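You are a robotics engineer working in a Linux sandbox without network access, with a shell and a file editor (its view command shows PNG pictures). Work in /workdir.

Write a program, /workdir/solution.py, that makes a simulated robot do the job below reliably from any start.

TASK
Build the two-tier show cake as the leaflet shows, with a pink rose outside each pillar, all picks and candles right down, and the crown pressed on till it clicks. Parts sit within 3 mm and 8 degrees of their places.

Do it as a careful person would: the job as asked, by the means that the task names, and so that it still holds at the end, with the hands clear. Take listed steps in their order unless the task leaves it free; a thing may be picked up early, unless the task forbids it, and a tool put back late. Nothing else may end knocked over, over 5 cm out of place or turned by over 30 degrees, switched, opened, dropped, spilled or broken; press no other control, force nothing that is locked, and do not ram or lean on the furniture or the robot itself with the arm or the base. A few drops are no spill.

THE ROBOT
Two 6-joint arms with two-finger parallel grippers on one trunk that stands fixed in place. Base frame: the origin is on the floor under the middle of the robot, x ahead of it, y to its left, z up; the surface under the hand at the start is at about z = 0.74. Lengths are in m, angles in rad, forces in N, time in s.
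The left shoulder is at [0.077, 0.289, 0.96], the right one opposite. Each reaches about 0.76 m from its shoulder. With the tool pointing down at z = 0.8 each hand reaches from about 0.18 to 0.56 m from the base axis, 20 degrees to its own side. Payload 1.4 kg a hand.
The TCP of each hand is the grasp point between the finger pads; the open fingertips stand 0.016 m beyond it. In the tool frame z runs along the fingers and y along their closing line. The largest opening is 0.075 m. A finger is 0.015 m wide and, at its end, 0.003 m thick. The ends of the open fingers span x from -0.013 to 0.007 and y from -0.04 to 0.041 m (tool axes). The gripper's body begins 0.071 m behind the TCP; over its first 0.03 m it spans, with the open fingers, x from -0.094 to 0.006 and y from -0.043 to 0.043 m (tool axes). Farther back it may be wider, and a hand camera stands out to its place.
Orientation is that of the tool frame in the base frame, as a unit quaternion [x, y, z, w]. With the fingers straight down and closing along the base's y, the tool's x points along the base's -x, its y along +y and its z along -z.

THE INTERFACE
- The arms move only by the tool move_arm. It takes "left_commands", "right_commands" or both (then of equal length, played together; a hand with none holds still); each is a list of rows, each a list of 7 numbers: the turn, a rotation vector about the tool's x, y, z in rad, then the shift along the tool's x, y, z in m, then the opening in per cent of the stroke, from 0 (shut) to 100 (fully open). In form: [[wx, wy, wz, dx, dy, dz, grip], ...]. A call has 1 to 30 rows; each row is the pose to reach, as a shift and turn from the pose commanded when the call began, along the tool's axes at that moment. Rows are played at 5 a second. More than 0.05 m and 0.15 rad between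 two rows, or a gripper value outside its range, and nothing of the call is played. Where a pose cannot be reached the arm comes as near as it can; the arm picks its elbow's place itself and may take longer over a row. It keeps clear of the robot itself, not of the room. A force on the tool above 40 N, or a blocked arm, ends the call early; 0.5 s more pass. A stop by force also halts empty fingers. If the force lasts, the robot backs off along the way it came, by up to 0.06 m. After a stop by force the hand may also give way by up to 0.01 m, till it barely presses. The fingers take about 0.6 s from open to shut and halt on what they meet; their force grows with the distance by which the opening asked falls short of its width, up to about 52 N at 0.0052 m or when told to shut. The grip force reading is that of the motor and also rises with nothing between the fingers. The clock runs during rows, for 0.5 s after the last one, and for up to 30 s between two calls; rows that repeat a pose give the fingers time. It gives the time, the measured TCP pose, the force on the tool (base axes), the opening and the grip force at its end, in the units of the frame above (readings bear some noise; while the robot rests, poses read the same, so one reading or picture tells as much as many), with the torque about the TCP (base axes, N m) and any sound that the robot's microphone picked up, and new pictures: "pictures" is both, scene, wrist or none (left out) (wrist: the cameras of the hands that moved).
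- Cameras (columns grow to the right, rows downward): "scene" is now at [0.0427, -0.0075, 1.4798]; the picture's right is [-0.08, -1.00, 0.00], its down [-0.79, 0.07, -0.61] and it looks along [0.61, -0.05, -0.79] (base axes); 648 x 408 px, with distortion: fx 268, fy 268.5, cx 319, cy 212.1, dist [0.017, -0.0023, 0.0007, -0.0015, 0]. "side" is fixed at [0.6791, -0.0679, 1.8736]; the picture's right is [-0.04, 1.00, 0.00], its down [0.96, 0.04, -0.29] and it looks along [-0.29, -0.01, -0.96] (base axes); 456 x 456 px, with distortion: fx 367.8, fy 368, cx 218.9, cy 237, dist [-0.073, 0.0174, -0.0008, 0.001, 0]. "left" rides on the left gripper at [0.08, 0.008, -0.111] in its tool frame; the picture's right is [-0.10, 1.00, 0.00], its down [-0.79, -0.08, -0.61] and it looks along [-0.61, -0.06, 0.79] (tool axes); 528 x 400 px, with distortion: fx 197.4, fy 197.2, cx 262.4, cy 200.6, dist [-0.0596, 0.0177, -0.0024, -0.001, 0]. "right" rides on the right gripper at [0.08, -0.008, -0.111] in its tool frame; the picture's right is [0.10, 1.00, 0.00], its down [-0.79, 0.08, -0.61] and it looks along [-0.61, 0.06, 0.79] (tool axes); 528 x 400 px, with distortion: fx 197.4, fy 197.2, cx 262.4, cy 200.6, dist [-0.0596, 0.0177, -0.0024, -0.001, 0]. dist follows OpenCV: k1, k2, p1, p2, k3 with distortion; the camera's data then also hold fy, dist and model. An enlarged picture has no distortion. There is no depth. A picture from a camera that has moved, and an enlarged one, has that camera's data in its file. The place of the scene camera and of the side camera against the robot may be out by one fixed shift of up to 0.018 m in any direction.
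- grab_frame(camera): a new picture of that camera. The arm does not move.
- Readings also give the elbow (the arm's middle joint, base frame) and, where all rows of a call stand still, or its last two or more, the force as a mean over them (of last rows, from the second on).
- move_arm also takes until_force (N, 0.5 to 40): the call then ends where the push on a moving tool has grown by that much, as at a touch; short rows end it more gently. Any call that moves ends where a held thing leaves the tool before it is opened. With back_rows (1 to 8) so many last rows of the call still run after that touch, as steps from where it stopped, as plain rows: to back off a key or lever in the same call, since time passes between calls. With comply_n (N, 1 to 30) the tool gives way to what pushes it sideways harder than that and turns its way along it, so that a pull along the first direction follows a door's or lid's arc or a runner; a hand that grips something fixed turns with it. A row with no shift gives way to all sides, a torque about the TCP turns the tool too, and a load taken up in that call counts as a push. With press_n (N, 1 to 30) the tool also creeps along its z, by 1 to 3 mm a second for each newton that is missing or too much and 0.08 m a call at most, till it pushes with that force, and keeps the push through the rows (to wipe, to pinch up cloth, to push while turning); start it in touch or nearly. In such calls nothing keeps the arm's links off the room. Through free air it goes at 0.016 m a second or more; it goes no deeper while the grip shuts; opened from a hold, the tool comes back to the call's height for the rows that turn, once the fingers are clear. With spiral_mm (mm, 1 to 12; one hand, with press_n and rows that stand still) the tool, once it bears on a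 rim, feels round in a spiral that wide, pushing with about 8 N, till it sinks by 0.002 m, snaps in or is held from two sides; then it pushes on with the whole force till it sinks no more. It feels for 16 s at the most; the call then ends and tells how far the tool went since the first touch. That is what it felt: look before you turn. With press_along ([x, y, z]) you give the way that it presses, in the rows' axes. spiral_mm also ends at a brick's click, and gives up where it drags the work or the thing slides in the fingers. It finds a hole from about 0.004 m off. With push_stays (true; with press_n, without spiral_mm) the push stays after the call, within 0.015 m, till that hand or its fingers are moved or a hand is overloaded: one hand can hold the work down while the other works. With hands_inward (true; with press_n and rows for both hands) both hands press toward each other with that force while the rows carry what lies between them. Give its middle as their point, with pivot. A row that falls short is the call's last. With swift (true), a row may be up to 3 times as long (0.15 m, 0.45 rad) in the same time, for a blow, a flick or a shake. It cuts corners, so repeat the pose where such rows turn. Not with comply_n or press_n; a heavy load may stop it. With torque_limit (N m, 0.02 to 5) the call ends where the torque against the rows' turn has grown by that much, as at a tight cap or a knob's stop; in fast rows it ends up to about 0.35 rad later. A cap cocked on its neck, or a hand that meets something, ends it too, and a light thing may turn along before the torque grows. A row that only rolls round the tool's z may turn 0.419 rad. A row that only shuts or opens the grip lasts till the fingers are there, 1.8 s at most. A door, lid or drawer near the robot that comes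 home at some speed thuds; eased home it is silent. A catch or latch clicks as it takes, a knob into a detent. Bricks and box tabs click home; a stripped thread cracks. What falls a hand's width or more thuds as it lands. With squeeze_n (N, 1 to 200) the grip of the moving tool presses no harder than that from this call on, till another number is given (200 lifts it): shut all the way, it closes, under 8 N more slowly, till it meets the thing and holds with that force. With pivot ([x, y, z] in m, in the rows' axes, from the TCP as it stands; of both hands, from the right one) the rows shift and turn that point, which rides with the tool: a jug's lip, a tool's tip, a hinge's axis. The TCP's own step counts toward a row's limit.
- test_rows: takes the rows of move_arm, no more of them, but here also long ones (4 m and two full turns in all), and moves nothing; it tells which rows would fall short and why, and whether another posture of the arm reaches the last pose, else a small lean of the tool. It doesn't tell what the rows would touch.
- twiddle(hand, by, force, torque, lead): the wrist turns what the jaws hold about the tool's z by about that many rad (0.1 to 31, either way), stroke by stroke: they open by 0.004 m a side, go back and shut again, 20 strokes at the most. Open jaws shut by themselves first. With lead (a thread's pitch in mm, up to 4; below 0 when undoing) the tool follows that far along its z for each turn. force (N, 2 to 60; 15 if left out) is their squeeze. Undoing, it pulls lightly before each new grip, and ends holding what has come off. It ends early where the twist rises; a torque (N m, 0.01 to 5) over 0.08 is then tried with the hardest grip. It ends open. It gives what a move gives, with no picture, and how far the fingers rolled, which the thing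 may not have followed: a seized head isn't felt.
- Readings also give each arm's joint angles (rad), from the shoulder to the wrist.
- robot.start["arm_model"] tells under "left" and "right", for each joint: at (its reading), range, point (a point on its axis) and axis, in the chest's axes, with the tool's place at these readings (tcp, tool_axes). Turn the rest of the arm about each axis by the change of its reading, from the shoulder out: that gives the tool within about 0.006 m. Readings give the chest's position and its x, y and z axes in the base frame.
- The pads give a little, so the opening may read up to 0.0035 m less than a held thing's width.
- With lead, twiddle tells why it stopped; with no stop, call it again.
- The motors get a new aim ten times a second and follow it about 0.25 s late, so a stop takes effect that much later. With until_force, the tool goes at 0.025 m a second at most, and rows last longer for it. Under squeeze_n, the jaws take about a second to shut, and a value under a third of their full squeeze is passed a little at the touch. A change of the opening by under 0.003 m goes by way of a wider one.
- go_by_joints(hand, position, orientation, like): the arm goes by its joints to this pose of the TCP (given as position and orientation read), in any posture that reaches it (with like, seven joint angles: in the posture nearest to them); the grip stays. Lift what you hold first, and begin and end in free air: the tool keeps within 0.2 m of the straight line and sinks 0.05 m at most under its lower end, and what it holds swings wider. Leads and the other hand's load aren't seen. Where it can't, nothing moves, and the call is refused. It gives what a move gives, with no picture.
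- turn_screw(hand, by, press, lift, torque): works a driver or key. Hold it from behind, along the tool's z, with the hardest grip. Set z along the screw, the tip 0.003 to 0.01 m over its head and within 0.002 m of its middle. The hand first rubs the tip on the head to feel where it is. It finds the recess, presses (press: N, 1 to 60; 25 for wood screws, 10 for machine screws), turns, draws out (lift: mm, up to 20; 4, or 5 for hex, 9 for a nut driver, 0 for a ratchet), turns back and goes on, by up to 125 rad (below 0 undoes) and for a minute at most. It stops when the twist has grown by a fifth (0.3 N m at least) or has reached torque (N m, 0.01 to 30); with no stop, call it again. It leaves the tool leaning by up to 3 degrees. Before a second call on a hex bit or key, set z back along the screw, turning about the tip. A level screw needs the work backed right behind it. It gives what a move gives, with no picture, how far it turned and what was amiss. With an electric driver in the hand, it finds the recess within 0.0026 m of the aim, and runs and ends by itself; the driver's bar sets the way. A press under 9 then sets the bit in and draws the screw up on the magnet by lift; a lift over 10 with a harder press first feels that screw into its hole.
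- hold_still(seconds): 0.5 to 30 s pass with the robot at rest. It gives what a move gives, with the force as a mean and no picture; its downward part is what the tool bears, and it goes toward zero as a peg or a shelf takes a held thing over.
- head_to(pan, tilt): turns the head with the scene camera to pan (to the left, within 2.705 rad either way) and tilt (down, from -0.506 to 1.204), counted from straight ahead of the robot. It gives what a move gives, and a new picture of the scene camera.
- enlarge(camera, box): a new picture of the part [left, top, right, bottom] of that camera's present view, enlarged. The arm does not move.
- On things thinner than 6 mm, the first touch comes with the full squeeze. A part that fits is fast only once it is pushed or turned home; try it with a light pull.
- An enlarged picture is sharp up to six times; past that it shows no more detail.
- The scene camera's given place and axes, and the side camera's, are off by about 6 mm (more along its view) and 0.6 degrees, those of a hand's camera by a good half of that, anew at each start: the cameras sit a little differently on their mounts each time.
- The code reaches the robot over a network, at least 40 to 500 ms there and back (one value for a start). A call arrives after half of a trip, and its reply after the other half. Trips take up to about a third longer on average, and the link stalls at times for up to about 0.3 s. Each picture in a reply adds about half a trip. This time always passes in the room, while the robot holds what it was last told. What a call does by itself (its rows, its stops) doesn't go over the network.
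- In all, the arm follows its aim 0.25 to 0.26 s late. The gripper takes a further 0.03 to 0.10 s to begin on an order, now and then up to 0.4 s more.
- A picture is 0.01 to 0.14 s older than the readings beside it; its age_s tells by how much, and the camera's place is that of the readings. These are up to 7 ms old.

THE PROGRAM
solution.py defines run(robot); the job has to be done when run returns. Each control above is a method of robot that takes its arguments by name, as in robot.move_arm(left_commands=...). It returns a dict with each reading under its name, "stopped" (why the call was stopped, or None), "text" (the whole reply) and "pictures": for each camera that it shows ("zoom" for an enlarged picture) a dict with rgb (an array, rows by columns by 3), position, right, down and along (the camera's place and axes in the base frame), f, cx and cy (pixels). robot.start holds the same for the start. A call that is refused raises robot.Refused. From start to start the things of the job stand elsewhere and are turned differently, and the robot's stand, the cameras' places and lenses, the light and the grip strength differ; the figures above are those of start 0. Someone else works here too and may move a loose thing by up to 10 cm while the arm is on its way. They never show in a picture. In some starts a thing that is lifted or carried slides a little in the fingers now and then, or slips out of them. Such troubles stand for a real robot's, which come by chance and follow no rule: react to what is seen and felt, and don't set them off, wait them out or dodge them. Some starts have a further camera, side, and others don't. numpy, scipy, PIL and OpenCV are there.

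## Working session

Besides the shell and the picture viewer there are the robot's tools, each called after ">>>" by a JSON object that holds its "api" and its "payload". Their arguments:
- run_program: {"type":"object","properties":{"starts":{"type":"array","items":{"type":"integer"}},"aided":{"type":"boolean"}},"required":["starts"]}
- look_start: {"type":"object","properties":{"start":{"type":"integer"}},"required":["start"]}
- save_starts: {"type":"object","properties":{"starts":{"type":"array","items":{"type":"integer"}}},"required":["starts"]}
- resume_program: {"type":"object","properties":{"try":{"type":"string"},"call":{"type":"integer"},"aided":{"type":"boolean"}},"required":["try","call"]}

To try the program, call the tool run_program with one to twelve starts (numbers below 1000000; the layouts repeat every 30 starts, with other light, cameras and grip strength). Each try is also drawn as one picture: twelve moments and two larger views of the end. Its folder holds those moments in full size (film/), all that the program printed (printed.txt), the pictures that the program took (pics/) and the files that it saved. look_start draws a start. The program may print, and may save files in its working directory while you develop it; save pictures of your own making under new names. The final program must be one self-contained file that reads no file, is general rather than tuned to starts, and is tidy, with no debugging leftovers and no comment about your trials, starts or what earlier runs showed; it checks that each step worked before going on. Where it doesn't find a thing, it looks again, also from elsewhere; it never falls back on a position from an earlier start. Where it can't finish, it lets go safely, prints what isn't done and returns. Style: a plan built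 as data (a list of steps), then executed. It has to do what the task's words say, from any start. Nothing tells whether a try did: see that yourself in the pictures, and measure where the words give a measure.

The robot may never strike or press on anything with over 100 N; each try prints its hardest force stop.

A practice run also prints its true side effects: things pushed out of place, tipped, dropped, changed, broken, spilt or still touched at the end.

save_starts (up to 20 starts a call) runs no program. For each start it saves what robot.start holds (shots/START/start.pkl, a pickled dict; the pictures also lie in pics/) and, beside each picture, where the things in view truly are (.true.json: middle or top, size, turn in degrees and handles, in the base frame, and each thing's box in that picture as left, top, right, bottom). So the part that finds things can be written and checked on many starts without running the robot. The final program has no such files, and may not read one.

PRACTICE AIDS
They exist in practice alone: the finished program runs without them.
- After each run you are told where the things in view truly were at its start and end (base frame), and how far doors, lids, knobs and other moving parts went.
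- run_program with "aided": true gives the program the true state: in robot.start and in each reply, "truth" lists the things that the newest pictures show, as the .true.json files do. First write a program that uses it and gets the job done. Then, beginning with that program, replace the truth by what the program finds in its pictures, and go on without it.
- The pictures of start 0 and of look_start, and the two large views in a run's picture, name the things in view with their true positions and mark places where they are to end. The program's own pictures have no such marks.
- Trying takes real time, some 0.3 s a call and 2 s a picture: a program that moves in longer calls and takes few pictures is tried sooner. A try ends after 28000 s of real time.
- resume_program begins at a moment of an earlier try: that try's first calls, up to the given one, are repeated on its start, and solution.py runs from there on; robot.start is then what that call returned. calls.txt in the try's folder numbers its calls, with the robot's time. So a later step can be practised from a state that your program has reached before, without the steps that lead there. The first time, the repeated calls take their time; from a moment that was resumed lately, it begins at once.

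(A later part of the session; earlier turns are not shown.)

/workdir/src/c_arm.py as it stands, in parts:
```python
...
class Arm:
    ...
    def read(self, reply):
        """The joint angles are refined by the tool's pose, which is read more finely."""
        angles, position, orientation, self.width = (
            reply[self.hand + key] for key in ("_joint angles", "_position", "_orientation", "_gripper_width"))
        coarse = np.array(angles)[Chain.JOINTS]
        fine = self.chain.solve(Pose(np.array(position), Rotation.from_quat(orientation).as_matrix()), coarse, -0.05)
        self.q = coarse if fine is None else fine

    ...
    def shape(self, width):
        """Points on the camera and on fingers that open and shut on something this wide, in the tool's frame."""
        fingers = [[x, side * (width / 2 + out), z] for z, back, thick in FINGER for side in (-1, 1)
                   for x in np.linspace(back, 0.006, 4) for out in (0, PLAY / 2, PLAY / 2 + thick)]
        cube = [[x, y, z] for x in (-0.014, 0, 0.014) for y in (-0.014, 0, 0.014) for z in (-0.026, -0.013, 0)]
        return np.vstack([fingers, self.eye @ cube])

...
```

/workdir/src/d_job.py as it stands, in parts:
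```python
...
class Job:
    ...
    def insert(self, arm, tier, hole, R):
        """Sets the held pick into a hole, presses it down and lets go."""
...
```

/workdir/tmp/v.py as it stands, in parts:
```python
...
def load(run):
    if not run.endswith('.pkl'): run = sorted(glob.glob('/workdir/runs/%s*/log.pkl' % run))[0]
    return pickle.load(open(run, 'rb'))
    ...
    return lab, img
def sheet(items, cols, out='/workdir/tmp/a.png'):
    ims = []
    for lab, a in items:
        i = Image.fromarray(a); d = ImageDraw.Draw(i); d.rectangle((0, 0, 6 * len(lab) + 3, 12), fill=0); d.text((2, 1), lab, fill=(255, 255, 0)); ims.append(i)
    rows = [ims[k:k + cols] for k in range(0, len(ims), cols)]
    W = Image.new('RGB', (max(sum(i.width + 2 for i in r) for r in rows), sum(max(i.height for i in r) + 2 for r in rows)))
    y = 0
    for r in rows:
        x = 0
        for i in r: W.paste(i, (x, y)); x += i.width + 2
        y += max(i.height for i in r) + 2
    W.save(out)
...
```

>>> {"api": "run_program", "payload": {"starts": [117,120,121,122,123,124,125,126,127,128,129,130]}}

```text
start 117: the program ran to its end; ended at 972 s after 702 calls; force stops 0; side effects: none; picture: runs/041_start117/film.png
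truly, at the start (base frame, m): lower cake tier middle [0.484, -0.005, 0.773], turned -83.0 degrees; pink sugar rose middle [0.371, 0.333, 0.774], turned -98.0 degrees; yellow sugar rose middle [0.363, 0.275, 0.774], turned -98.0 degrees; yellow sugar rose middle [0.355, 0.218, 0.774], turned -98.0 degrees; pink sugar rose middle [0.428, 0.325, 0.774], turned -98.0 degrees; yellow sugar rose middle [0.421, 0.267, 0.774], turned -98.0 degrees; yellow sugar rose middle [0.413, 0.21, 0.774], turned -98.0 degrees; pink sugar rose middle [0.486, 0.317, 0.774], turned -98.0 degrees; yellow sugar rose middle [0.478, 0.26, 0.774], turned -98.0 degrees; yellow sugar rose middle [0.47, 0.202, 0.774], turned -98.0 degrees; cake pillar middle [0.543, 0.309, 0.785], turned -98.0 degrees; cake pillar middle [0.536, 0.252, 0.785], turned -98.0 degrees; cake pillar middle [0.528, 0.194, 0.785], turned -98.0 degrees; upper cake tier middle [0.521, -0.346, 0.804], turned -99.0 degrees; blue cake candle middle [0.374, -0.256, 0.778], turned -99.0 degrees; blue cake candle middle [0.367, -0.299, 0.778], turned -99.0 degrees
truly, at the end (base frame, m): lower cake tier middle [0.484, -0.005, 0.773], turned -83.0 degrees; pink sugar rose middle [0.434, 0.063, 0.804], turned -136.0 degrees; yellow sugar rose middle [0.402, 0.015, 0.804], turned -133.0 degrees; yellow sugar rose middle [0.49, 0.081, 0.804], turned -109.0 degrees; pink sugar rose middle [0.45, -0.083, 0.804], turned 154.0 degrees; yellow sugar rose middle [0.408, -0.043, 0.804], turned -107.0 degrees; yellow sugar rose middle [0.543, 0.057, 0.804], turned -91.0 degrees; pink sugar rose middle [0.568, 0.005, 0.804], turned -90.0 degrees; yellow sugar rose middle [0.508, -0.087, 0.804], turned -142.0 degrees; yellow sugar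 rose middle [0.555, -0.052, 0.804], turned -152.0 degrees; cake pillar middle [0.527, 0.0, 0.815], turned -160.0 degrees; cake pillar middle [0.46, 0.029, 0.815], turned -106.0 degrees; cake pillar middle [0.468, -0.043, 0.815], turned -105.0 degrees; upper cake tier middle [0.486, -0.004, 0.9], turned -83.0 degrees; blue cake candle middle [0.449, 0.012, 0.91], turned -70.0 degrees; blue cake candle middle [0.454, -0.028, 0.91], turned -64.0 degrees
The cake is built.

start 120: the program ran to its end; ended at 1100 s after 687 calls; force stops 0; side effects: none; picture: runs/041_start120/film.png
truly, at the start (base frame, m): lower cake tier middle [0.486, -0.009, 0.773], turned -91.0 degrees; pink sugar rose middle [0.358, 0.32, 0.774], turned -82.0 degrees; yellow sugar rose middle [0.367, 0.262, 0.774], turned -82.0 degrees; yellow sugar rose middle [0.375, 0.205, 0.774], turned -82.0 degrees; pink sugar rose middle [0.416, 0.328, 0.774], turned -82.0 degrees; yellow sugar rose middle [0.424, 0.27, 0.774], turned -82.0 degrees; yellow sugar rose middle [0.432, 0.213, 0.774], turned -82.0 degrees; pink sugar rose middle [0.473, 0.336, 0.774], turned -82.0 degrees; yellow sugar rose middle [0.481, 0.279, 0.774], turned -82.0 degrees; yellow sugar rose middle [0.49, 0.221, 0.774], turned -82.0 degrees; cake pillar middle [0.531, 0.344, 0.785], turned -82.0 degrees; cake pillar middle [0.539, 0.287, 0.785], turned -82.0 degrees; cake pillar middle [0.547, 0.229, 0.785], turned -82.0 degrees; upper cake tier middle [0.51, -0.355, 0.804], turned -100.0 degrees; blue cake candle middle [0.364, -0.263, 0.778], turned -100.0 degrees; blue cake candle middle [0.357, -0.307, 0.778], turned -100.0 degrees
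truly, at the end (base frame, m): lower cake tier middle [0.487, -0.009, 0.773], turned -91.0 degrees; pink sugar rose middle [0.445, 0.065, 0.804], turned -115.0 degrees; yellow sugar rose middle [0.408, 0.021, 0.804], turned -114.0 degrees; yellow sugar rose middle [0.407, -0.037, 0.804], turned -110.0 degrees; pink sugar rose middle [0.443, -0.082, 0.804], turned -91.0 degrees; yellow sugar rose middle [0.503, 0.074, 0.804], turned -84.0 degrees; yellow sugar rose middle [0.553, 0.044, 0.804], turned -86.0 degrees; pink sugar rose middle [0.571, -0.01, 0.804], turned -88.0 degrees; yellow sugar rose middle [0.501, -0.093, 0.804], turned -90.0 degrees; yellow sugar rose middle [0.551, -0.064, 0.804], turned -148.0 degrees; cake pillar middle [0.467, 0.028, 0.815], turned -102.0 degrees; cake pillar middle [0.466, -0.045, 0.815], turned -105.0 degrees; cake pillar middle [0.529, -0.01, 0.815], turned -86.0 degrees; upper cake tier middle [0.488, -0.009, 0.9], turned -91.0 degrees; blue cake candle middle [0.454, 0.012, 0.91], turned -67.0 degrees; blue cake candle middle [0.488, -0.048, 0.91], turned -68.0 degrees
The cake is built.

start 121: the program ran to its end; ended at 987 s after 723 calls; force stops 0; side effects: none; picture: runs/041_start121/film.png
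truly, at the start (base frame, m): lower cake tier middle [0.482, 0.009, 0.773], turned -85.0 degrees; pink sugar rose middle [0.359, 0.334, 0.774], turned -89.0 degrees; yellow sugar rose middle [0.36, 0.276, 0.774], turned -89.0 degrees; yellow sugar rose middle [0.362, 0.218, 0.774], turned -89.0 degrees; pink sugar rose middle [0.417, 0.336, 0.774], turned -89.0 degrees; yellow sugar rose middle [0.418, 0.278, 0.774], turned -89.0 degrees; yellow sugar rose middle [0.42, 0.22, 0.774], turned -89.0 degrees; pink sugar rose middle [0.475, 0.337, 0.774], turned -89.0 degrees; yellow sugar rose middle [0.476, 0.279, 0.774], turned -89.0 degrees; yellow sugar rose middle [0.478, 0.221, 0.774], turned -89.0 degrees; cake pillar middle [0.533, 0.338, 0.785], turned -89.0 degrees; cake pillar middle [0.534, 0.28, 0.785], turned -89.0 degrees; cake pillar middle [0.536, 0.222, 0.785], turned -89.0 degrees; upper cake tier middle [0.506, -0.264, 0.804], turned -65.0 degrees; blue cake candle middle [0.334, -0.271, 0.778], turned -65.0 degrees; blue cake candle middle [0.352, -0.311, 0.778], turned -65.0 degrees
truly, at the end (base frame, m): lower cake tier middle [0.483, 0.009, 0.773], turned -85.0 degrees; pink sugar rose middle [0.434, 0.078, 0.804], turned -126.0 degrees; yellow sugar rose middle [0.401, 0.03, 0.804], turned -122.0 degrees; yellow sugar rose middle [0.49, 0.093, 0.804], turned -100.0 degrees; pink sugar rose middle [0.448, -0.068, 0.804], turned -149.0 degrees; yellow sugar rose middle [0.406, -0.028, 0.804], turned -109.0 degrees; yellow sugar rose middle [0.543, 0.069, 0.804], turned -82.0 degrees; pink sugar rose middle [0.568, 0.017, 0.804], turned -93.0 degrees; yellow sugar rose middle [0.505, -0.073, 0.804], turned -135.0 degrees; yellow sugar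 rose middle [0.553, -0.039, 0.804], turned -154.0 degrees; cake pillar middle [0.466, -0.029, 0.815], turned -113.0 degrees; cake pillar middle [0.459, 0.044, 0.815], turned -99.0 degrees; cake pillar middle [0.525, 0.013, 0.815], turned -94.0 degrees; upper cake tier middle [0.484, 0.01, 0.9], turned -85.0 degrees; blue cake candle middle [0.517, 0.032, 0.91], turned -50.0 degrees; blue cake candle middle [0.451, -0.014, 0.91], turned -26.0 degrees
The cake is built.

start 122: the program ran to its end; ended at 1092 s after 757 calls; force stops 0; side effects: none; picture: runs/041_start122/film.png
truly, at the start (base frame, m): lower cake tier middle [0.497, 0.01, 0.773], turned -96.0 degrees; pink sugar rose middle [0.368, 0.334, 0.774], turned -96.0 degrees; yellow sugar rose middle [0.362, 0.276, 0.774], turned -96.0 degrees; yellow sugar rose middle [0.357, 0.218, 0.774], turned -96.0 degrees; pink sugar rose middle [0.426, 0.328, 0.774], turned -96.0 degrees; yellow sugar rose middle [0.42, 0.27, 0.774], turned -96.0 degrees; yellow sugar rose middle [0.414, 0.213, 0.774], turned -96.0 degrees; pink sugar rose middle [0.483, 0.322, 0.774], turned -96.0 degrees; yellow sugar rose middle [0.478, 0.265, 0.774], turned -96.0 degrees; yellow sugar rose middle [0.472, 0.207, 0.774], turned -96.0 degrees; cake pillar middle [0.541, 0.317, 0.785], turned -96.0 degrees; cake pillar middle [0.535, 0.259, 0.785], turned -96.0 degrees; cake pillar middle [0.53, 0.201, 0.785], turned -96.0 degrees; upper cake tier middle [0.481, -0.341, 0.804], turned -112.0 degrees; blue cake candle middle [0.358, -0.222, 0.778], turned -112.0 degrees; blue cake candle middle [0.341, -0.263, 0.778], turned -112.0 degrees
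truly, at the end (base frame, m): lower cake tier middle [0.497, 0.01, 0.773], turned -96.0 degrees; pink sugar rose middle [0.463, 0.088, 0.804], turned -130.0 degrees; yellow sugar rose middle [0.421, 0.047, 0.804], turned -126.0 degrees; yellow sugar rose middle [0.415, -0.011, 0.804], turned -120.0 degrees; pink sugar rose middle [0.447, -0.059, 0.804], turned -134.0 degrees; yellow sugar rose middle [0.521, 0.091, 0.804], turned -86.0 degrees; yellow sugar rose middle [0.568, 0.057, 0.804], turned -87.0 degrees; pink sugar rose middle [0.582, 0.001, 0.804], turned -99.0 degrees; yellow sugar rose middle [0.503, -0.075, 0.804], turned -92.0 degrees; yellow sugar rose middle [0.556, -0.051, 0.804], turned -169.0 degrees; cake pillar middle [0.539, 0.006, 0.815], turned -160.0 degrees; cake pillar middle [0.481, 0.049, 0.815], turned -103.0 degrees; cake pillar middle [0.473, -0.024, 0.815], turned -105.0 degrees; upper cake tier middle [0.498, 0.011, 0.9], turned -96.0 degrees; blue cake candle middle [0.534, 0.027, 0.91], turned -108.0 degrees; blue cake candle middle [0.494, -0.028, 0.91], turned -86.0 degrees
The cake is built.

start 123: the program ran to its end; ended at 1246 s after 733 calls; force stops 0; side effects: none; picture: runs/041_start123/film.png
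truly, at the start (base frame, m): lower cake tier middle [0.486, -0.01, 0.773], turned -85.0 degrees; pink sugar rose middle [0.356, 0.316, 0.774], turned -81.0 degrees; yellow sugar rose middle [0.366, 0.259, 0.774], turned -81.0 degrees; yellow sugar rose middle [0.375, 0.202, 0.774], turned -81.0 degrees; pink sugar rose middle [0.413, 0.326, 0.774], turned -81.0 degrees; yellow sugar rose middle [0.423, 0.268, 0.774], turned -81.0 degrees; yellow sugar rose middle [0.432, 0.211, 0.774], turned -81.0 degrees; pink sugar rose middle [0.471, 0.335, 0.774], turned -81.0 degrees; yellow sugar rose middle [0.48, 0.278, 0.774], turned -81.0 degrees; yellow sugar rose middle [0.49, 0.221, 0.774], turned -81.0 degrees; cake pillar middle [0.528, 0.345, 0.785], turned -81.0 degrees; cake pillar middle [0.537, 0.287, 0.785], turned -81.0 degrees; cake pillar middle [0.547, 0.23, 0.785], turned -81.0 degrees; upper cake tier middle [0.514, -0.288, 0.804], turned -77.0 degrees; blue cake candle middle [0.344, -0.258, 0.778], turned -77.0 degrees; blue cake candle middle [0.354, -0.301, 0.778], turned -77.0 degrees
truly, at the end (base frame, m): lower cake tier middle [0.486, -0.011, 0.773], turned -85.0 degrees; pink sugar rose middle [0.438, 0.059, 0.804], turned -117.0 degrees; yellow sugar rose middle [0.405, 0.012, 0.804], turned -113.0 degrees; yellow sugar rose middle [0.495, 0.074, 0.804], turned -92.0 degrees; pink sugar rose middle [0.449, -0.087, 0.804], turned -130.0 degrees; yellow sugar rose middle [0.409, -0.046, 0.804], turned -100.0 degrees; yellow sugar rose middle [0.547, 0.049, 0.804], turned -85.0 degrees; pink sugar rose middle [0.57, -0.004, 0.804], turned -86.0 degrees; yellow sugar rose middle [0.508, -0.093, 0.804], turned -139.0 degrees; yellow sugar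 rose middle [0.556, -0.06, 0.804], turned -157.0 degrees; cake pillar middle [0.463, 0.024, 0.815], turned -101.0 degrees; cake pillar middle [0.469, -0.048, 0.815], turned -100.0 degrees; cake pillar middle [0.529, -0.007, 0.815], turned -99.0 degrees; upper cake tier middle [0.488, -0.01, 0.9], turned -85.0 degrees; blue cake candle middle [0.455, -0.032, 0.91], turned -52.0 degrees; blue cake candle middle [0.452, 0.008, 0.91], turned -39.0 degrees
The cake is built.

start 124: the program ran to its end; ended at 1249 s after 686 calls; force stops 0; side effects: none; picture: runs/041_start124/film.png
truly, at the start (base frame, m): lower cake tier middle [0.48, -0.003, 0.773], turned -97.0 degrees; pink sugar rose middle [0.365, 0.307, 0.774], turned -89.0 degrees; yellow sugar rose middle [0.366, 0.249, 0.774], turned -89.0 degrees; yellow sugar rose middle [0.367, 0.191, 0.774], turned -89.0 degrees; pink sugar rose middle [0.423, 0.307, 0.774], turned -89.0 degrees; yellow sugar rose middle [0.424, 0.249, 0.774], turned -89.0 degrees; yellow sugar rose middle [0.425, 0.191, 0.774], turned -89.0 degrees; pink sugar rose middle [0.481, 0.308, 0.774], turned -89.0 degrees; yellow sugar rose middle [0.482, 0.25, 0.774], turned -89.0 degrees; yellow sugar rose middle [0.483, 0.192, 0.774], turned -89.0 degrees; cake pillar middle [0.539, 0.309, 0.785], turned -89.0 degrees; cake pillar middle [0.54, 0.251, 0.785], turned -89.0 degrees; cake pillar middle [0.541, 0.193, 0.785], turned -89.0 degrees; upper cake tier middle [0.537, -0.37, 0.804], turned -115.0 degrees; blue cake candle middle [0.419, -0.244, 0.778], turned -115.0 degrees; blue cake candle middle [0.401, -0.284, 0.778], turned -115.0 degrees
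truly, at the end (base frame, m): lower cake tier middle [0.48, -0.003, 0.773], turned -97.0 degrees; pink sugar rose middle [0.448, 0.075, 0.804], turned -122.0 degrees; yellow sugar rose middle [0.405, 0.035, 0.804], turned -117.0 degrees; yellow sugar rose middle [0.398, -0.022, 0.804], turned -113.0 degrees; pink sugar rose middle [0.429, -0.07, 0.804], turned -143.0 degrees; yellow sugar rose middle [0.506, 0.078, 0.804], turned -88.0 degrees; yellow sugar rose middle [0.552, 0.043, 0.804], turned -90.0 degrees; pink sugar rose middle [0.565, -0.014, 0.804], turned -103.0 degrees; yellow sugar rose middle [0.485, -0.088, 0.804], turned -105.0 degrees; yellow sugar rose middle [0.538, -0.066, 0.804], turned -103.0 degrees; cake pillar middle [0.464, 0.036, 0.815], turned -94.0 degrees; cake pillar middle [0.455, -0.036, 0.815], turned -104.0 degrees; cake pillar middle [0.522, -0.008, 0.815], turned -91.0 degrees; upper cake tier middle [0.481, -0.002, 0.9], turned -97.0 degrees; blue cake candle middle [0.45, 0.022, 0.91], turned -83.0 degrees; blue cake candle middle [0.477, -0.041, 0.91], turned -86.0 degrees
The cake is built.

start 125: the program ran to its end; ended at 1207 s after 721 calls; force stops 0; side effects: none; picture: runs/041_start125/film.png
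truly, at the start (base frame, m): lower cake tier middle [0.528, -0.015, 0.773], turned -87.0 degrees; pink sugar rose middle [0.371, 0.346, 0.774], turned -93.0 degrees; yellow sugar rose middle [0.368, 0.288, 0.774], turned -93.0 degrees; yellow sugar rose middle [0.365, 0.23, 0.774], turned -93.0 degrees; pink sugar rose middle [0.428, 0.344, 0.774], turned -93.0 degrees; yellow sugar rose middle [0.426, 0.286, 0.774], turned -93.0 degrees; yellow sugar rose middle [0.423, 0.228, 0.774], turned -93.0 degrees; pink sugar rose middle [0.486, 0.341, 0.774], turned -93.0 degrees; yellow sugar rose middle [0.484, 0.283, 0.774], turned -93.0 degrees; yellow sugar rose middle [0.481, 0.225, 0.774], turned -93.0 degrees; cake pillar middle [0.544, 0.339, 0.785], turned -93.0 degrees; cake pillar middle [0.542, 0.281, 0.785], turned -93.0 degrees; cake pillar middle [0.539, 0.223, 0.785], turned -93.0 degrees; upper cake tier middle [0.518, -0.358, 0.804], turned -123.0 degrees; blue cake candle middle [0.421, -0.215, 0.778], turned -123.0 degrees; blue cake candle middle [0.397, -0.252, 0.778], turned -123.0 degrees
truly, at the end (base frame, m): lower cake tier middle [0.529, -0.015, 0.773], turned -87.0 degrees; pink sugar rose middle [0.483, 0.056, 0.804], turned -132.0 degrees; yellow sugar rose middle [0.548, -0.098, 0.804], turned -120.0 degrees; yellow sugar rose middle [0.597, -0.066, 0.804], turned -109.0 degrees; pink sugar rose middle [0.49, -0.091, 0.804], turned -92.0 degrees; yellow sugar rose middle [0.448, 0.009, 0.804], turned -127.0 degrees; yellow sugar rose middle [0.451, -0.049, 0.804], turned -122.0 degrees; pink sugar rose middle [0.613, -0.011, 0.804], turned -87.0 degrees; yellow sugar rose middle [0.539, 0.069, 0.804], turned -86.0 degrees; yellow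 sugar rose middle [0.591, 0.043, 0.804], turned -149.0 degrees; cake pillar middle [0.571, -0.013, 0.815], turned -90.0 degrees; cake pillar middle [0.506, 0.021, 0.815], turned -93.0 degrees; cake pillar middle [0.51, -0.052, 0.815], turned -103.0 degrees; upper cake tier middle [0.53, -0.014, 0.9], turned -87.0 degrees; blue cake candle middle [0.563, 0.008, 0.91], turned -117.0 degrees; blue cake candle middle [0.494, 0.004, 0.91], turned -96.0 degrees
The cake is built.

start 126: the program ran to its end; ended at 1212 s after 744 calls; force stops 0; side effects: none; picture: runs/041_start126/film.png
truly, at the start (base frame, m): lower cake tier middle [0.533, 0.005, 0.773], turned -86.0 degrees; pink sugar rose middle [0.369, 0.315, 0.774], turned -91.0 degrees; yellow sugar rose middle [0.368, 0.257, 0.774], turned -91.0 degrees; yellow sugar rose middle [0.367, 0.199, 0.774], turned -91.0 degrees; pink sugar rose middle [0.427, 0.314, 0.774], turned -91.0 degrees; yellow sugar rose middle [0.426, 0.256, 0.774], turned -91.0 degrees; yellow sugar rose middle [0.425, 0.198, 0.774], turned -91.0 degrees; pink sugar rose middle [0.485, 0.313, 0.774], turned -91.0 degrees; yellow sugar rose middle [0.484, 0.255, 0.774], turned -91.0 degrees; yellow sugar rose middle [0.483, 0.197, 0.774], turned -91.0 degrees; cake pillar middle [0.543, 0.312, 0.785], turned -91.0 degrees; cake pillar middle [0.542, 0.254, 0.785], turned -91.0 degrees; cake pillar middle [0.541, 0.196, 0.785], turned -91.0 degrees; upper cake tier middle [0.492, -0.302, 0.804], turned -76.0 degrees; blue cake candle middle [0.321, -0.276, 0.778], turned -76.0 degrees; blue cake candle middle [0.332, -0.318, 0.778], turned -76.0 degrees
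truly, at the end (base frame, m): lower cake tier middle [0.533, 0.005, 0.773], turned -87.0 degrees; pink sugar rose middle [0.487, 0.075, 0.804], turned -121.0 degrees; yellow sugar rose middle [0.601, -0.046, 0.804], turned -106.0 degrees; yellow sugar rose middle [0.553, -0.078, 0.804], turned -101.0 degrees; pink sugar rose middle [0.496, -0.072, 0.804], turned -94.0 degrees; yellow sugar rose middle [0.452, 0.028, 0.804], turned -119.0 degrees; yellow sugar rose middle [0.456, -0.03, 0.804], turned -115.0 degrees; pink sugar rose middle [0.618, 0.01, 0.804], turned -91.0 degrees; yellow sugar rose middle [0.543, 0.089, 0.804], turned -88.0 degrees; yellow sugar rose middle [0.595, 0.063, 0.804], turned -91.0 degrees; cake pillar middle [0.51, 0.04, 0.815], turned -103.0 degrees; cake pillar middle [0.515, -0.033, 0.815], turned -103.0 degrees; cake pillar middle [0.576, 0.007, 0.815], turned -86.0 degrees; upper cake tier middle [0.534, 0.005, 0.9], turned -87.0 degrees; blue cake candle middle [0.567, 0.027, 0.91], turned -58.0 degrees; blue cake candle middle [0.501, -0.016, 0.91], turned -38.0 degrees
The cake is built.

start 127: the program ran to its end; ended at 1021 s after 716 calls; force stops 0; side effects: none; picture: runs/041_start127/film.png
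truly, at the start (base frame, m): lower cake tier middle [0.542, 0.012, 0.773], turned -90.0 degrees; pink sugar rose middle [0.355, 0.318, 0.774], turned -88.0 degrees; yellow sugar rose middle [0.357, 0.26, 0.774], turned -88.0 degrees; yellow sugar rose middle [0.359, 0.202, 0.774], turned -88.0 degrees; pink sugar rose middle [0.413, 0.32, 0.774], turned -88.0 degrees; yellow sugar rose middle [0.415, 0.262, 0.774], turned -88.0 degrees; yellow sugar rose middle [0.417, 0.204, 0.774], turned -88.0 degrees; pink sugar rose middle [0.471, 0.322, 0.774], turned -88.0 degrees; yellow sugar rose middle [0.473, 0.264, 0.774], turned -88.0 degrees; yellow sugar rose middle [0.475, 0.206, 0.774], turned -88.0 degrees; cake pillar middle [0.529, 0.324, 0.785], turned -88.0 degrees; cake pillar middle [0.531, 0.266, 0.785], turned -88.0 degrees; cake pillar middle [0.533, 0.208, 0.785], turned -88.0 degrees; upper cake tier middle [0.547, -0.35, 0.804], turned -108.0 degrees; blue cake candle middle [0.416, -0.238, 0.778], turned -108.0 degrees; blue cake candle middle [0.403, -0.28, 0.778], turned -108.0 degrees
truly, at the end (base frame, m): lower cake tier middle [0.542, 0.012, 0.773], turned -90.0 degrees; pink sugar rose middle [0.5, 0.085, 0.804], turned -116.0 degrees; yellow sugar rose middle [0.463, 0.041, 0.804], turned -112.0 degrees; yellow sugar rose middle [0.608, -0.043, 0.804], turned -112.0 degrees; pink sugar rose middle [0.5, -0.062, 0.804], turned -81.0 degrees; yellow sugar rose middle [0.463, -0.018, 0.804], turned -99.0 degrees; yellow sugar rose middle [0.558, -0.072, 0.804], turned -118.0 degrees; pink sugar rose middle [0.627, 0.012, 0.804], turned -88.0 degrees; yellow sugar rose middle [0.557, 0.095, 0.804], turned -85.0 degrees; yellow sugar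 rose middle [0.608, 0.066, 0.804], turned -98.0 degrees; cake pillar middle [0.522, 0.048, 0.815], turned -102.0 degrees; cake pillar middle [0.522, -0.025, 0.815], turned -100.0 degrees; cake pillar middle [0.585, 0.012, 0.815], turned -96.0 degrees; upper cake tier middle [0.544, 0.012, 0.9], turned -90.0 degrees; blue cake candle middle [0.578, 0.032, 0.91], turned -98.0 degrees; blue cake candle middle [0.544, -0.027, 0.91], turned -81.0 degrees
The cake is built.

start 128: the program ran to its end; ended at 1044 s after 728 calls; force stops 0; side effects: none; picture: runs/041_start128/film.png
truly, at the start (base frame, m): lower cake tier middle [0.502, -0.019, 0.773], turned -95.0 degrees; pink sugar rose middle [0.368, 0.327, 0.774], turned -94.0 degrees; yellow sugar rose middle [0.364, 0.269, 0.774], turned -94.0 degrees; yellow sugar rose middle [0.36, 0.212, 0.774], turned -94.0 degrees; pink sugar rose middle [0.426, 0.323, 0.774], turned -94.0 degrees; yellow sugar rose middle [0.422, 0.265, 0.774], turned -94.0 degrees; yellow sugar rose middle [0.418, 0.208, 0.774], turned -94.0 degrees; pink sugar rose middle [0.484, 0.319, 0.774], turned -94.0 degrees; yellow sugar rose middle [0.48, 0.262, 0.774], turned -94.0 degrees; yellow sugar rose middle [0.476, 0.204, 0.774], turned -94.0 degrees; cake pillar middle [0.542, 0.316, 0.785], turned -94.0 degrees; cake pillar middle [0.538, 0.258, 0.785], turned -94.0 degrees; cake pillar middle [0.534, 0.2, 0.785], turned -94.0 degrees; upper cake tier middle [0.521, -0.326, 0.804], turned -83.0 degrees; blue cake candle middle [0.355, -0.279, 0.778], turned -83.0 degrees; blue cake candle middle [0.361, -0.323, 0.778], turned -83.0 degrees
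truly, at the end (base frame, m): lower cake tier middle [0.502, -0.019, 0.773], turned -95.0 degrees; pink sugar rose middle [0.467, 0.058, 0.804], turned -130.0 degrees; yellow sugar rose middle [0.562, -0.08, 0.804], turned -126.0 degrees; yellow sugar rose middle [0.509, -0.104, 0.804], turned -110.0 degrees; pink sugar rose middle [0.453, -0.088, 0.804], turned -133.0 degrees; yellow sugar rose middle [0.426, 0.017, 0.804], turned -126.0 degrees; yellow sugar rose middle [0.42, -0.041, 0.804], turned -122.0 degrees; pink sugar rose middle [0.586, -0.027, 0.804], turned -96.0 degrees; yellow sugar rose middle [0.525, 0.063, 0.804], turned -86.0 degrees; yellow sugar rose middle [0.573, 0.029, 0.804], turned -89.0 degrees; cake pillar middle [0.478, -0.053, 0.815], turned -107.0 degrees; cake pillar middle [0.485, 0.02, 0.815], turned -104.0 degrees; cake pillar middle [0.544, -0.023, 0.815], turned -95.0 degrees; upper cake tier middle [0.503, -0.018, 0.9], turned -95.0 degrees; blue cake candle middle [0.467, -0.035, 0.91], turned -52.0 degrees; blue cake candle middle [0.5, -0.058, 0.91], turned -51.0 degrees
Trouble: stopped in row 7 (right hand): the held thing left the tool; the commanded pose is now the measured one
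The cake is built.

start 129: the program ran to its end; ended at 1102 s after 726 calls; force stops 0; side effects: none; picture: runs/041_start129/film.png
truly, at the start (base frame, m): lower cake tier middle [0.511, -0.007, 0.773], turned -104.0 degrees; pink sugar rose middle [0.372, 0.333, 0.774], turned -93.0 degrees; yellow sugar rose middle [0.369, 0.275, 0.774], turned -93.0 degrees; yellow sugar rose middle [0.366, 0.217, 0.774], turned -93.0 degrees; pink sugar rose middle [0.43, 0.33, 0.774], turned -93.0 degrees; yellow sugar rose middle [0.427, 0.272, 0.774], turned -93.0 degrees; yellow sugar rose middle [0.424, 0.214, 0.774], turned -93.0 degrees; pink sugar rose middle [0.488, 0.326, 0.774], turned -93.0 degrees; yellow sugar rose middle [0.485, 0.269, 0.774], turned -93.0 degrees; yellow sugar rose middle [0.481, 0.211, 0.774], turned -93.0 degrees; cake pillar middle [0.546, 0.323, 0.785], turned -93.0 degrees; cake pillar middle [0.543, 0.265, 0.785], turned -93.0 degrees; cake pillar middle [0.539, 0.207, 0.785], turned -93.0 degrees; upper cake tier middle [0.508, -0.288, 0.804], turned -76.0 degrees; blue cake candle middle [0.338, -0.264, 0.778], turned -76.0 degrees; blue cake candle middle [0.349, -0.306, 0.778], turned -76.0 degrees
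truly, at the end (base frame, m): lower cake tier middle [0.512, -0.007, 0.773], turned -104.0 degrees; pink sugar rose middle [0.488, 0.075, 0.804], turned -127.0 degrees; yellow sugar rose middle [0.562, -0.076, 0.804], turned -135.0 degrees; yellow sugar rose middle [0.506, -0.092, 0.804], turned -119.0 degrees; pink sugar rose middle [0.453, -0.069, 0.804], turned -131.0 degrees; yellow sugar rose middle [0.442, 0.04, 0.804], turned -123.0 degrees; yellow sugar rose middle [0.427, -0.016, 0.804], turned -119.0 degrees; pink sugar rose middle [0.594, -0.028, 0.804], turned -107.0 degrees; yellow sugar rose middle [0.547, 0.07, 0.804], turned -94.0 degrees; yellow sugar rose middle [0.588, 0.03, 0.804], turned -159.0 degrees; cake pillar middle [0.483, -0.037, 0.815], turned -108.0 degrees; cake pillar middle [0.501, 0.033, 0.815], turned -93.0 degrees; cake pillar middle [0.553, -0.017, 0.815], turned -95.0 degrees; upper cake tier middle [0.513, -0.007, 0.9], turned 16.0 degrees; blue cake candle middle [0.552, 0.004, 0.91], turned -70.0 degrees; blue cake candle middle [0.523, 0.032, 0.91], turned -56.0 degrees
The cake is built.

start 130: the program ran to its end; ended at 1031 s after 675 calls; force stops 0; side effects: none; picture: runs/041_start130/film.png
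truly, at the start (base frame, m): lower cake tier middle [0.492, -0.006, 0.773], turned -83.0 degrees; pink sugar rose middle [0.36, 0.324, 0.774], turned -84.0 degrees; yellow sugar rose middle [0.366, 0.266, 0.774], turned -84.0 degrees; yellow sugar rose middle [0.372, 0.208, 0.774], turned -84.0 degrees; pink sugar rose middle [0.418, 0.329, 0.774], turned -84.0 degrees; yellow sugar rose middle [0.424, 0.272, 0.774], turned -84.0 degrees; yellow sugar rose middle [0.429, 0.214, 0.774], turned -84.0 degrees; pink sugar rose middle [0.475, 0.335, 0.774], turned -84.0 degrees; yellow sugar rose middle [0.481, 0.278, 0.774], turned -84.0 degrees; yellow sugar rose middle [0.487, 0.22, 0.774], turned -84.0 degrees; cake pillar middle [0.533, 0.341, 0.785], turned -84.0 degrees; cake pillar middle [0.539, 0.284, 0.785], turned -84.0 degrees; cake pillar middle [0.545, 0.226, 0.785], turned -84.0 degrees; upper cake tier middle [0.505, -0.333, 0.804], turned -85.0 degrees; blue cake candle middle [0.34, -0.282, 0.778], turned -85.0 degrees; blue cake candle middle [0.344, -0.326, 0.778], turned -85.0 degrees
truly, at the end (base frame, m): lower cake tier middle [0.492, -0.006, 0.773], turned -83.0 degrees; pink sugar rose middle [0.441, 0.062, 0.804], turned -120.0 degrees; yellow sugar rose middle [0.564, -0.052, 0.804], turned -102.0 degrees; yellow sugar rose middle [0.517, -0.087, 0.804], turned -148.0 degrees; pink sugar rose middle [0.46, -0.084, 0.804], turned -73.0 degrees; yellow sugar rose middle [0.41, 0.013, 0.804], turned -119.0 degrees; yellow sugar rose middle [0.497, 0.079, 0.804], turned -98.0 degrees; pink sugar rose middle [0.576, 0.005, 0.804], turned -89.0 degrees; yellow sugar rose middle [0.417, -0.045, 0.804], turned -105.0 degrees; yellow sugar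 rose middle [0.55, 0.056, 0.804], turned -92.0 degrees; cake pillar middle [0.467, 0.028, 0.815], turned -104.0 degrees; cake pillar middle [0.476, -0.045, 0.815], turned -102.0 degrees; cake pillar middle [0.534, -0.001, 0.815], turned -88.0 degrees; upper cake tier middle [0.493, -0.006, 0.9], turned -83.0 degrees; blue cake candle middle [0.462, -0.03, 0.91], turned -53.0 degrees; blue cake candle middle [0.457, 0.009, 0.91], turned -42.0 degrees
The cake is built.
```

View /workdir/runs/041_start128/film.png

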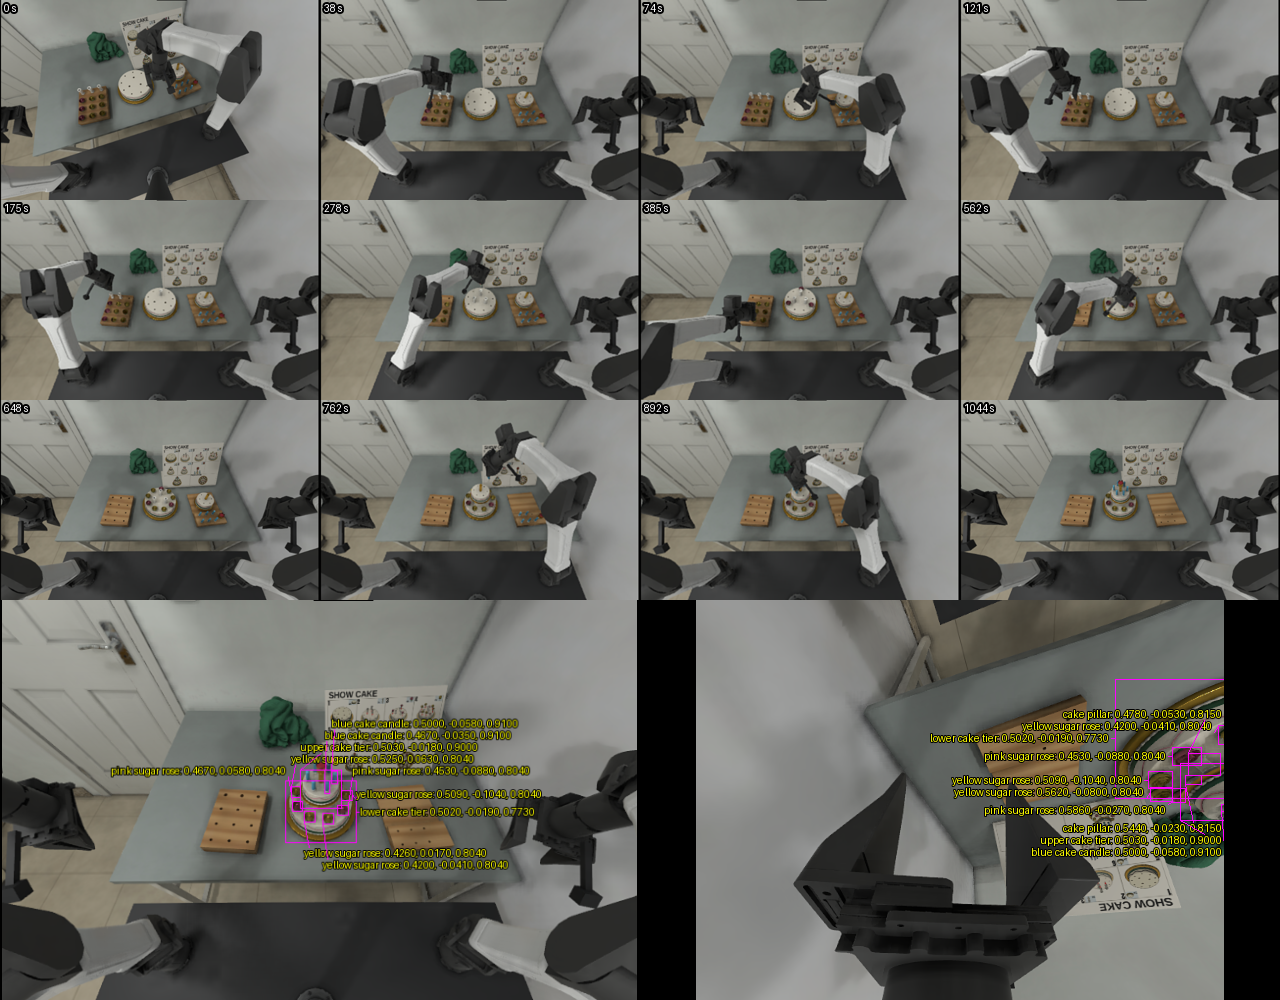

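```bash
cd /workdir && cp -r runs/041_start128 keep/ && grep -n "go_by_joints\|head_to" runs/041_start128/calls.txt; ls runs/041_start128/pics/*scene.png
```

```text
3:3 8.2 s head_to
5:5 9.7 s head_to
44:44 61.9 s head_to
83:83 113.1 s head_to
85:85 115.0 s head_to
474:474 646.4 s go_by_joints
475:475 647.5 s head_to
477:477 650.8 s head_to
521:521 722.3 s head_to
runs/041_start128/pics/000_scene.png
runs/041_start128/pics/004_scene.png
runs/041_start128/pics/006_scene.png
runs/041_start128/pics/053_scene.png
runs/041_start128/pics/099_scene.png
runs/041_start128/pics/101_scene.png
runs/041_start128/pics/521_scene.png
runs/041_start128/pics/523_scene.png
runs/041_start128/pics/568_scene.png
```

```bash
cd /workdir && sed -n 458,492p runs/041_start128/calls.txt | awk '{printf "%s@%s:%s ", $1,$2, $4}'; cat > tmp/rng.py <<'EOF'
import sys, glob, numpy as np, cv2, json
sys.path.insert(0,'/workdir/tmp')
from v import sheet
from PIL import Image
d,a,b,size,cols=sys.argv[1],*map(int,sys.argv[2:6])
items=[]
for p in sorted(glob.glob('/workdir/runs/%s/pics/*_zoom.png'%d), key=lambda s:int(s.split('/')[-1].split('_')[0])):
    n=int(p.split('/')[-1].split('_')[0])
    if a<=n<=b:
        im=np.array(Image.open(p).convert('RGB')); j=json.load(open(p.replace('.png','.json'))); k=size/max(im.shape[:2])
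        im=cv2.resize(im,None,fx=k,fy=k,interpolation=cv2.INTER_AREA)
        items.append((str(n), im if j['position'][2]>1.3 else im[::-1,::-1].copy()))
sheet(items,cols)
EOF
python tmp/rng.py 041_start128 500 542 320 4
```

```text
458@614.4:move_arm 459@620.2:move_arm 460@624.5:move_arm 461@624.6:enlarge 462@629.5:move_arm 463@629.7:enlarge 464@631.6:move_arm 465@631.7:enlarge 466@633.5:move_arm 467@633.6:enlarge 468@635.5:move_arm 469@637.5:move_arm 470@637.6:enlarge 471@639.9:move_arm 472@641.5:move_arm 473@645.6:move_arm 474@646.4:go_by_joints 475@647.5:head_to 476@647.7:enlarge 477@650.8:head_to 478@650.9:enlarge 479@655.3:move_arm 480@655.5:enlarge 481@659.9:move_arm 482@660.0:enlarge 483@662.0:move_arm 484@662.1:enlarge 485@663.8:move_arm 486@664.0:enlarge 487@665.3:move_arm 488@665.4:enlarge 489@667.4:move_arm 490@669.4:move_arm 491@669.5:enlarge 492@673.3:move_arm 
```

View /workdir/tmp/a.png

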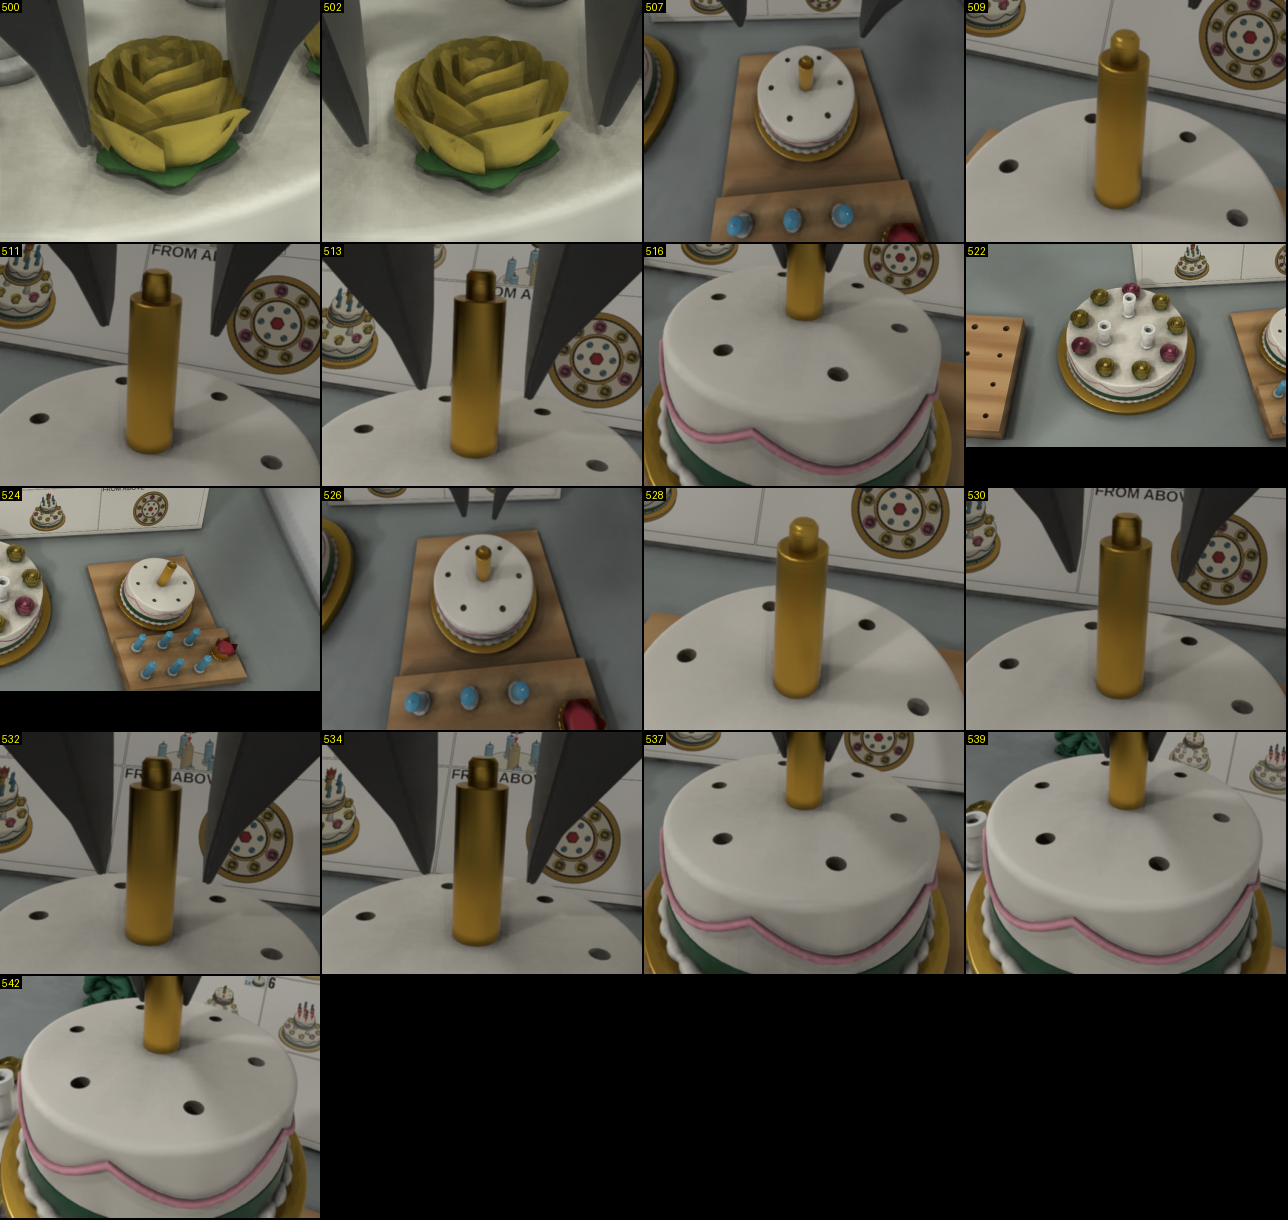

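```bash
cd /workdir && cat > tmp/top.py <<'EOF'
import sys, glob, numpy as np, cv2
sys.path.insert(0,'/workdir/tmp')
from v import sheet
from PIL import Image
items=[]
for d in sorted(glob.glob('/workdir/runs/%s_start*'%sys.argv[1]), key=lambda s:int(s.split('start')[-1])):
    z=sorted(glob.glob(d+'/pics/*_zoom.png'), key=lambda s:int(s.split('/')[-1].split('_')[0]))
    a=np.array(Image.open(z[-3]).convert('RGB')); k=330/max(a.shape[:2])
    items.append((d.split('_')[-1],cv2.resize(a,None,fx=k,fy=k,interpolation=cv2.INTER_AREA)[::-1,::-1].copy()))
sheet(items,4)
EOF
python tmp/top.py 041
```

```text
(no output)
```

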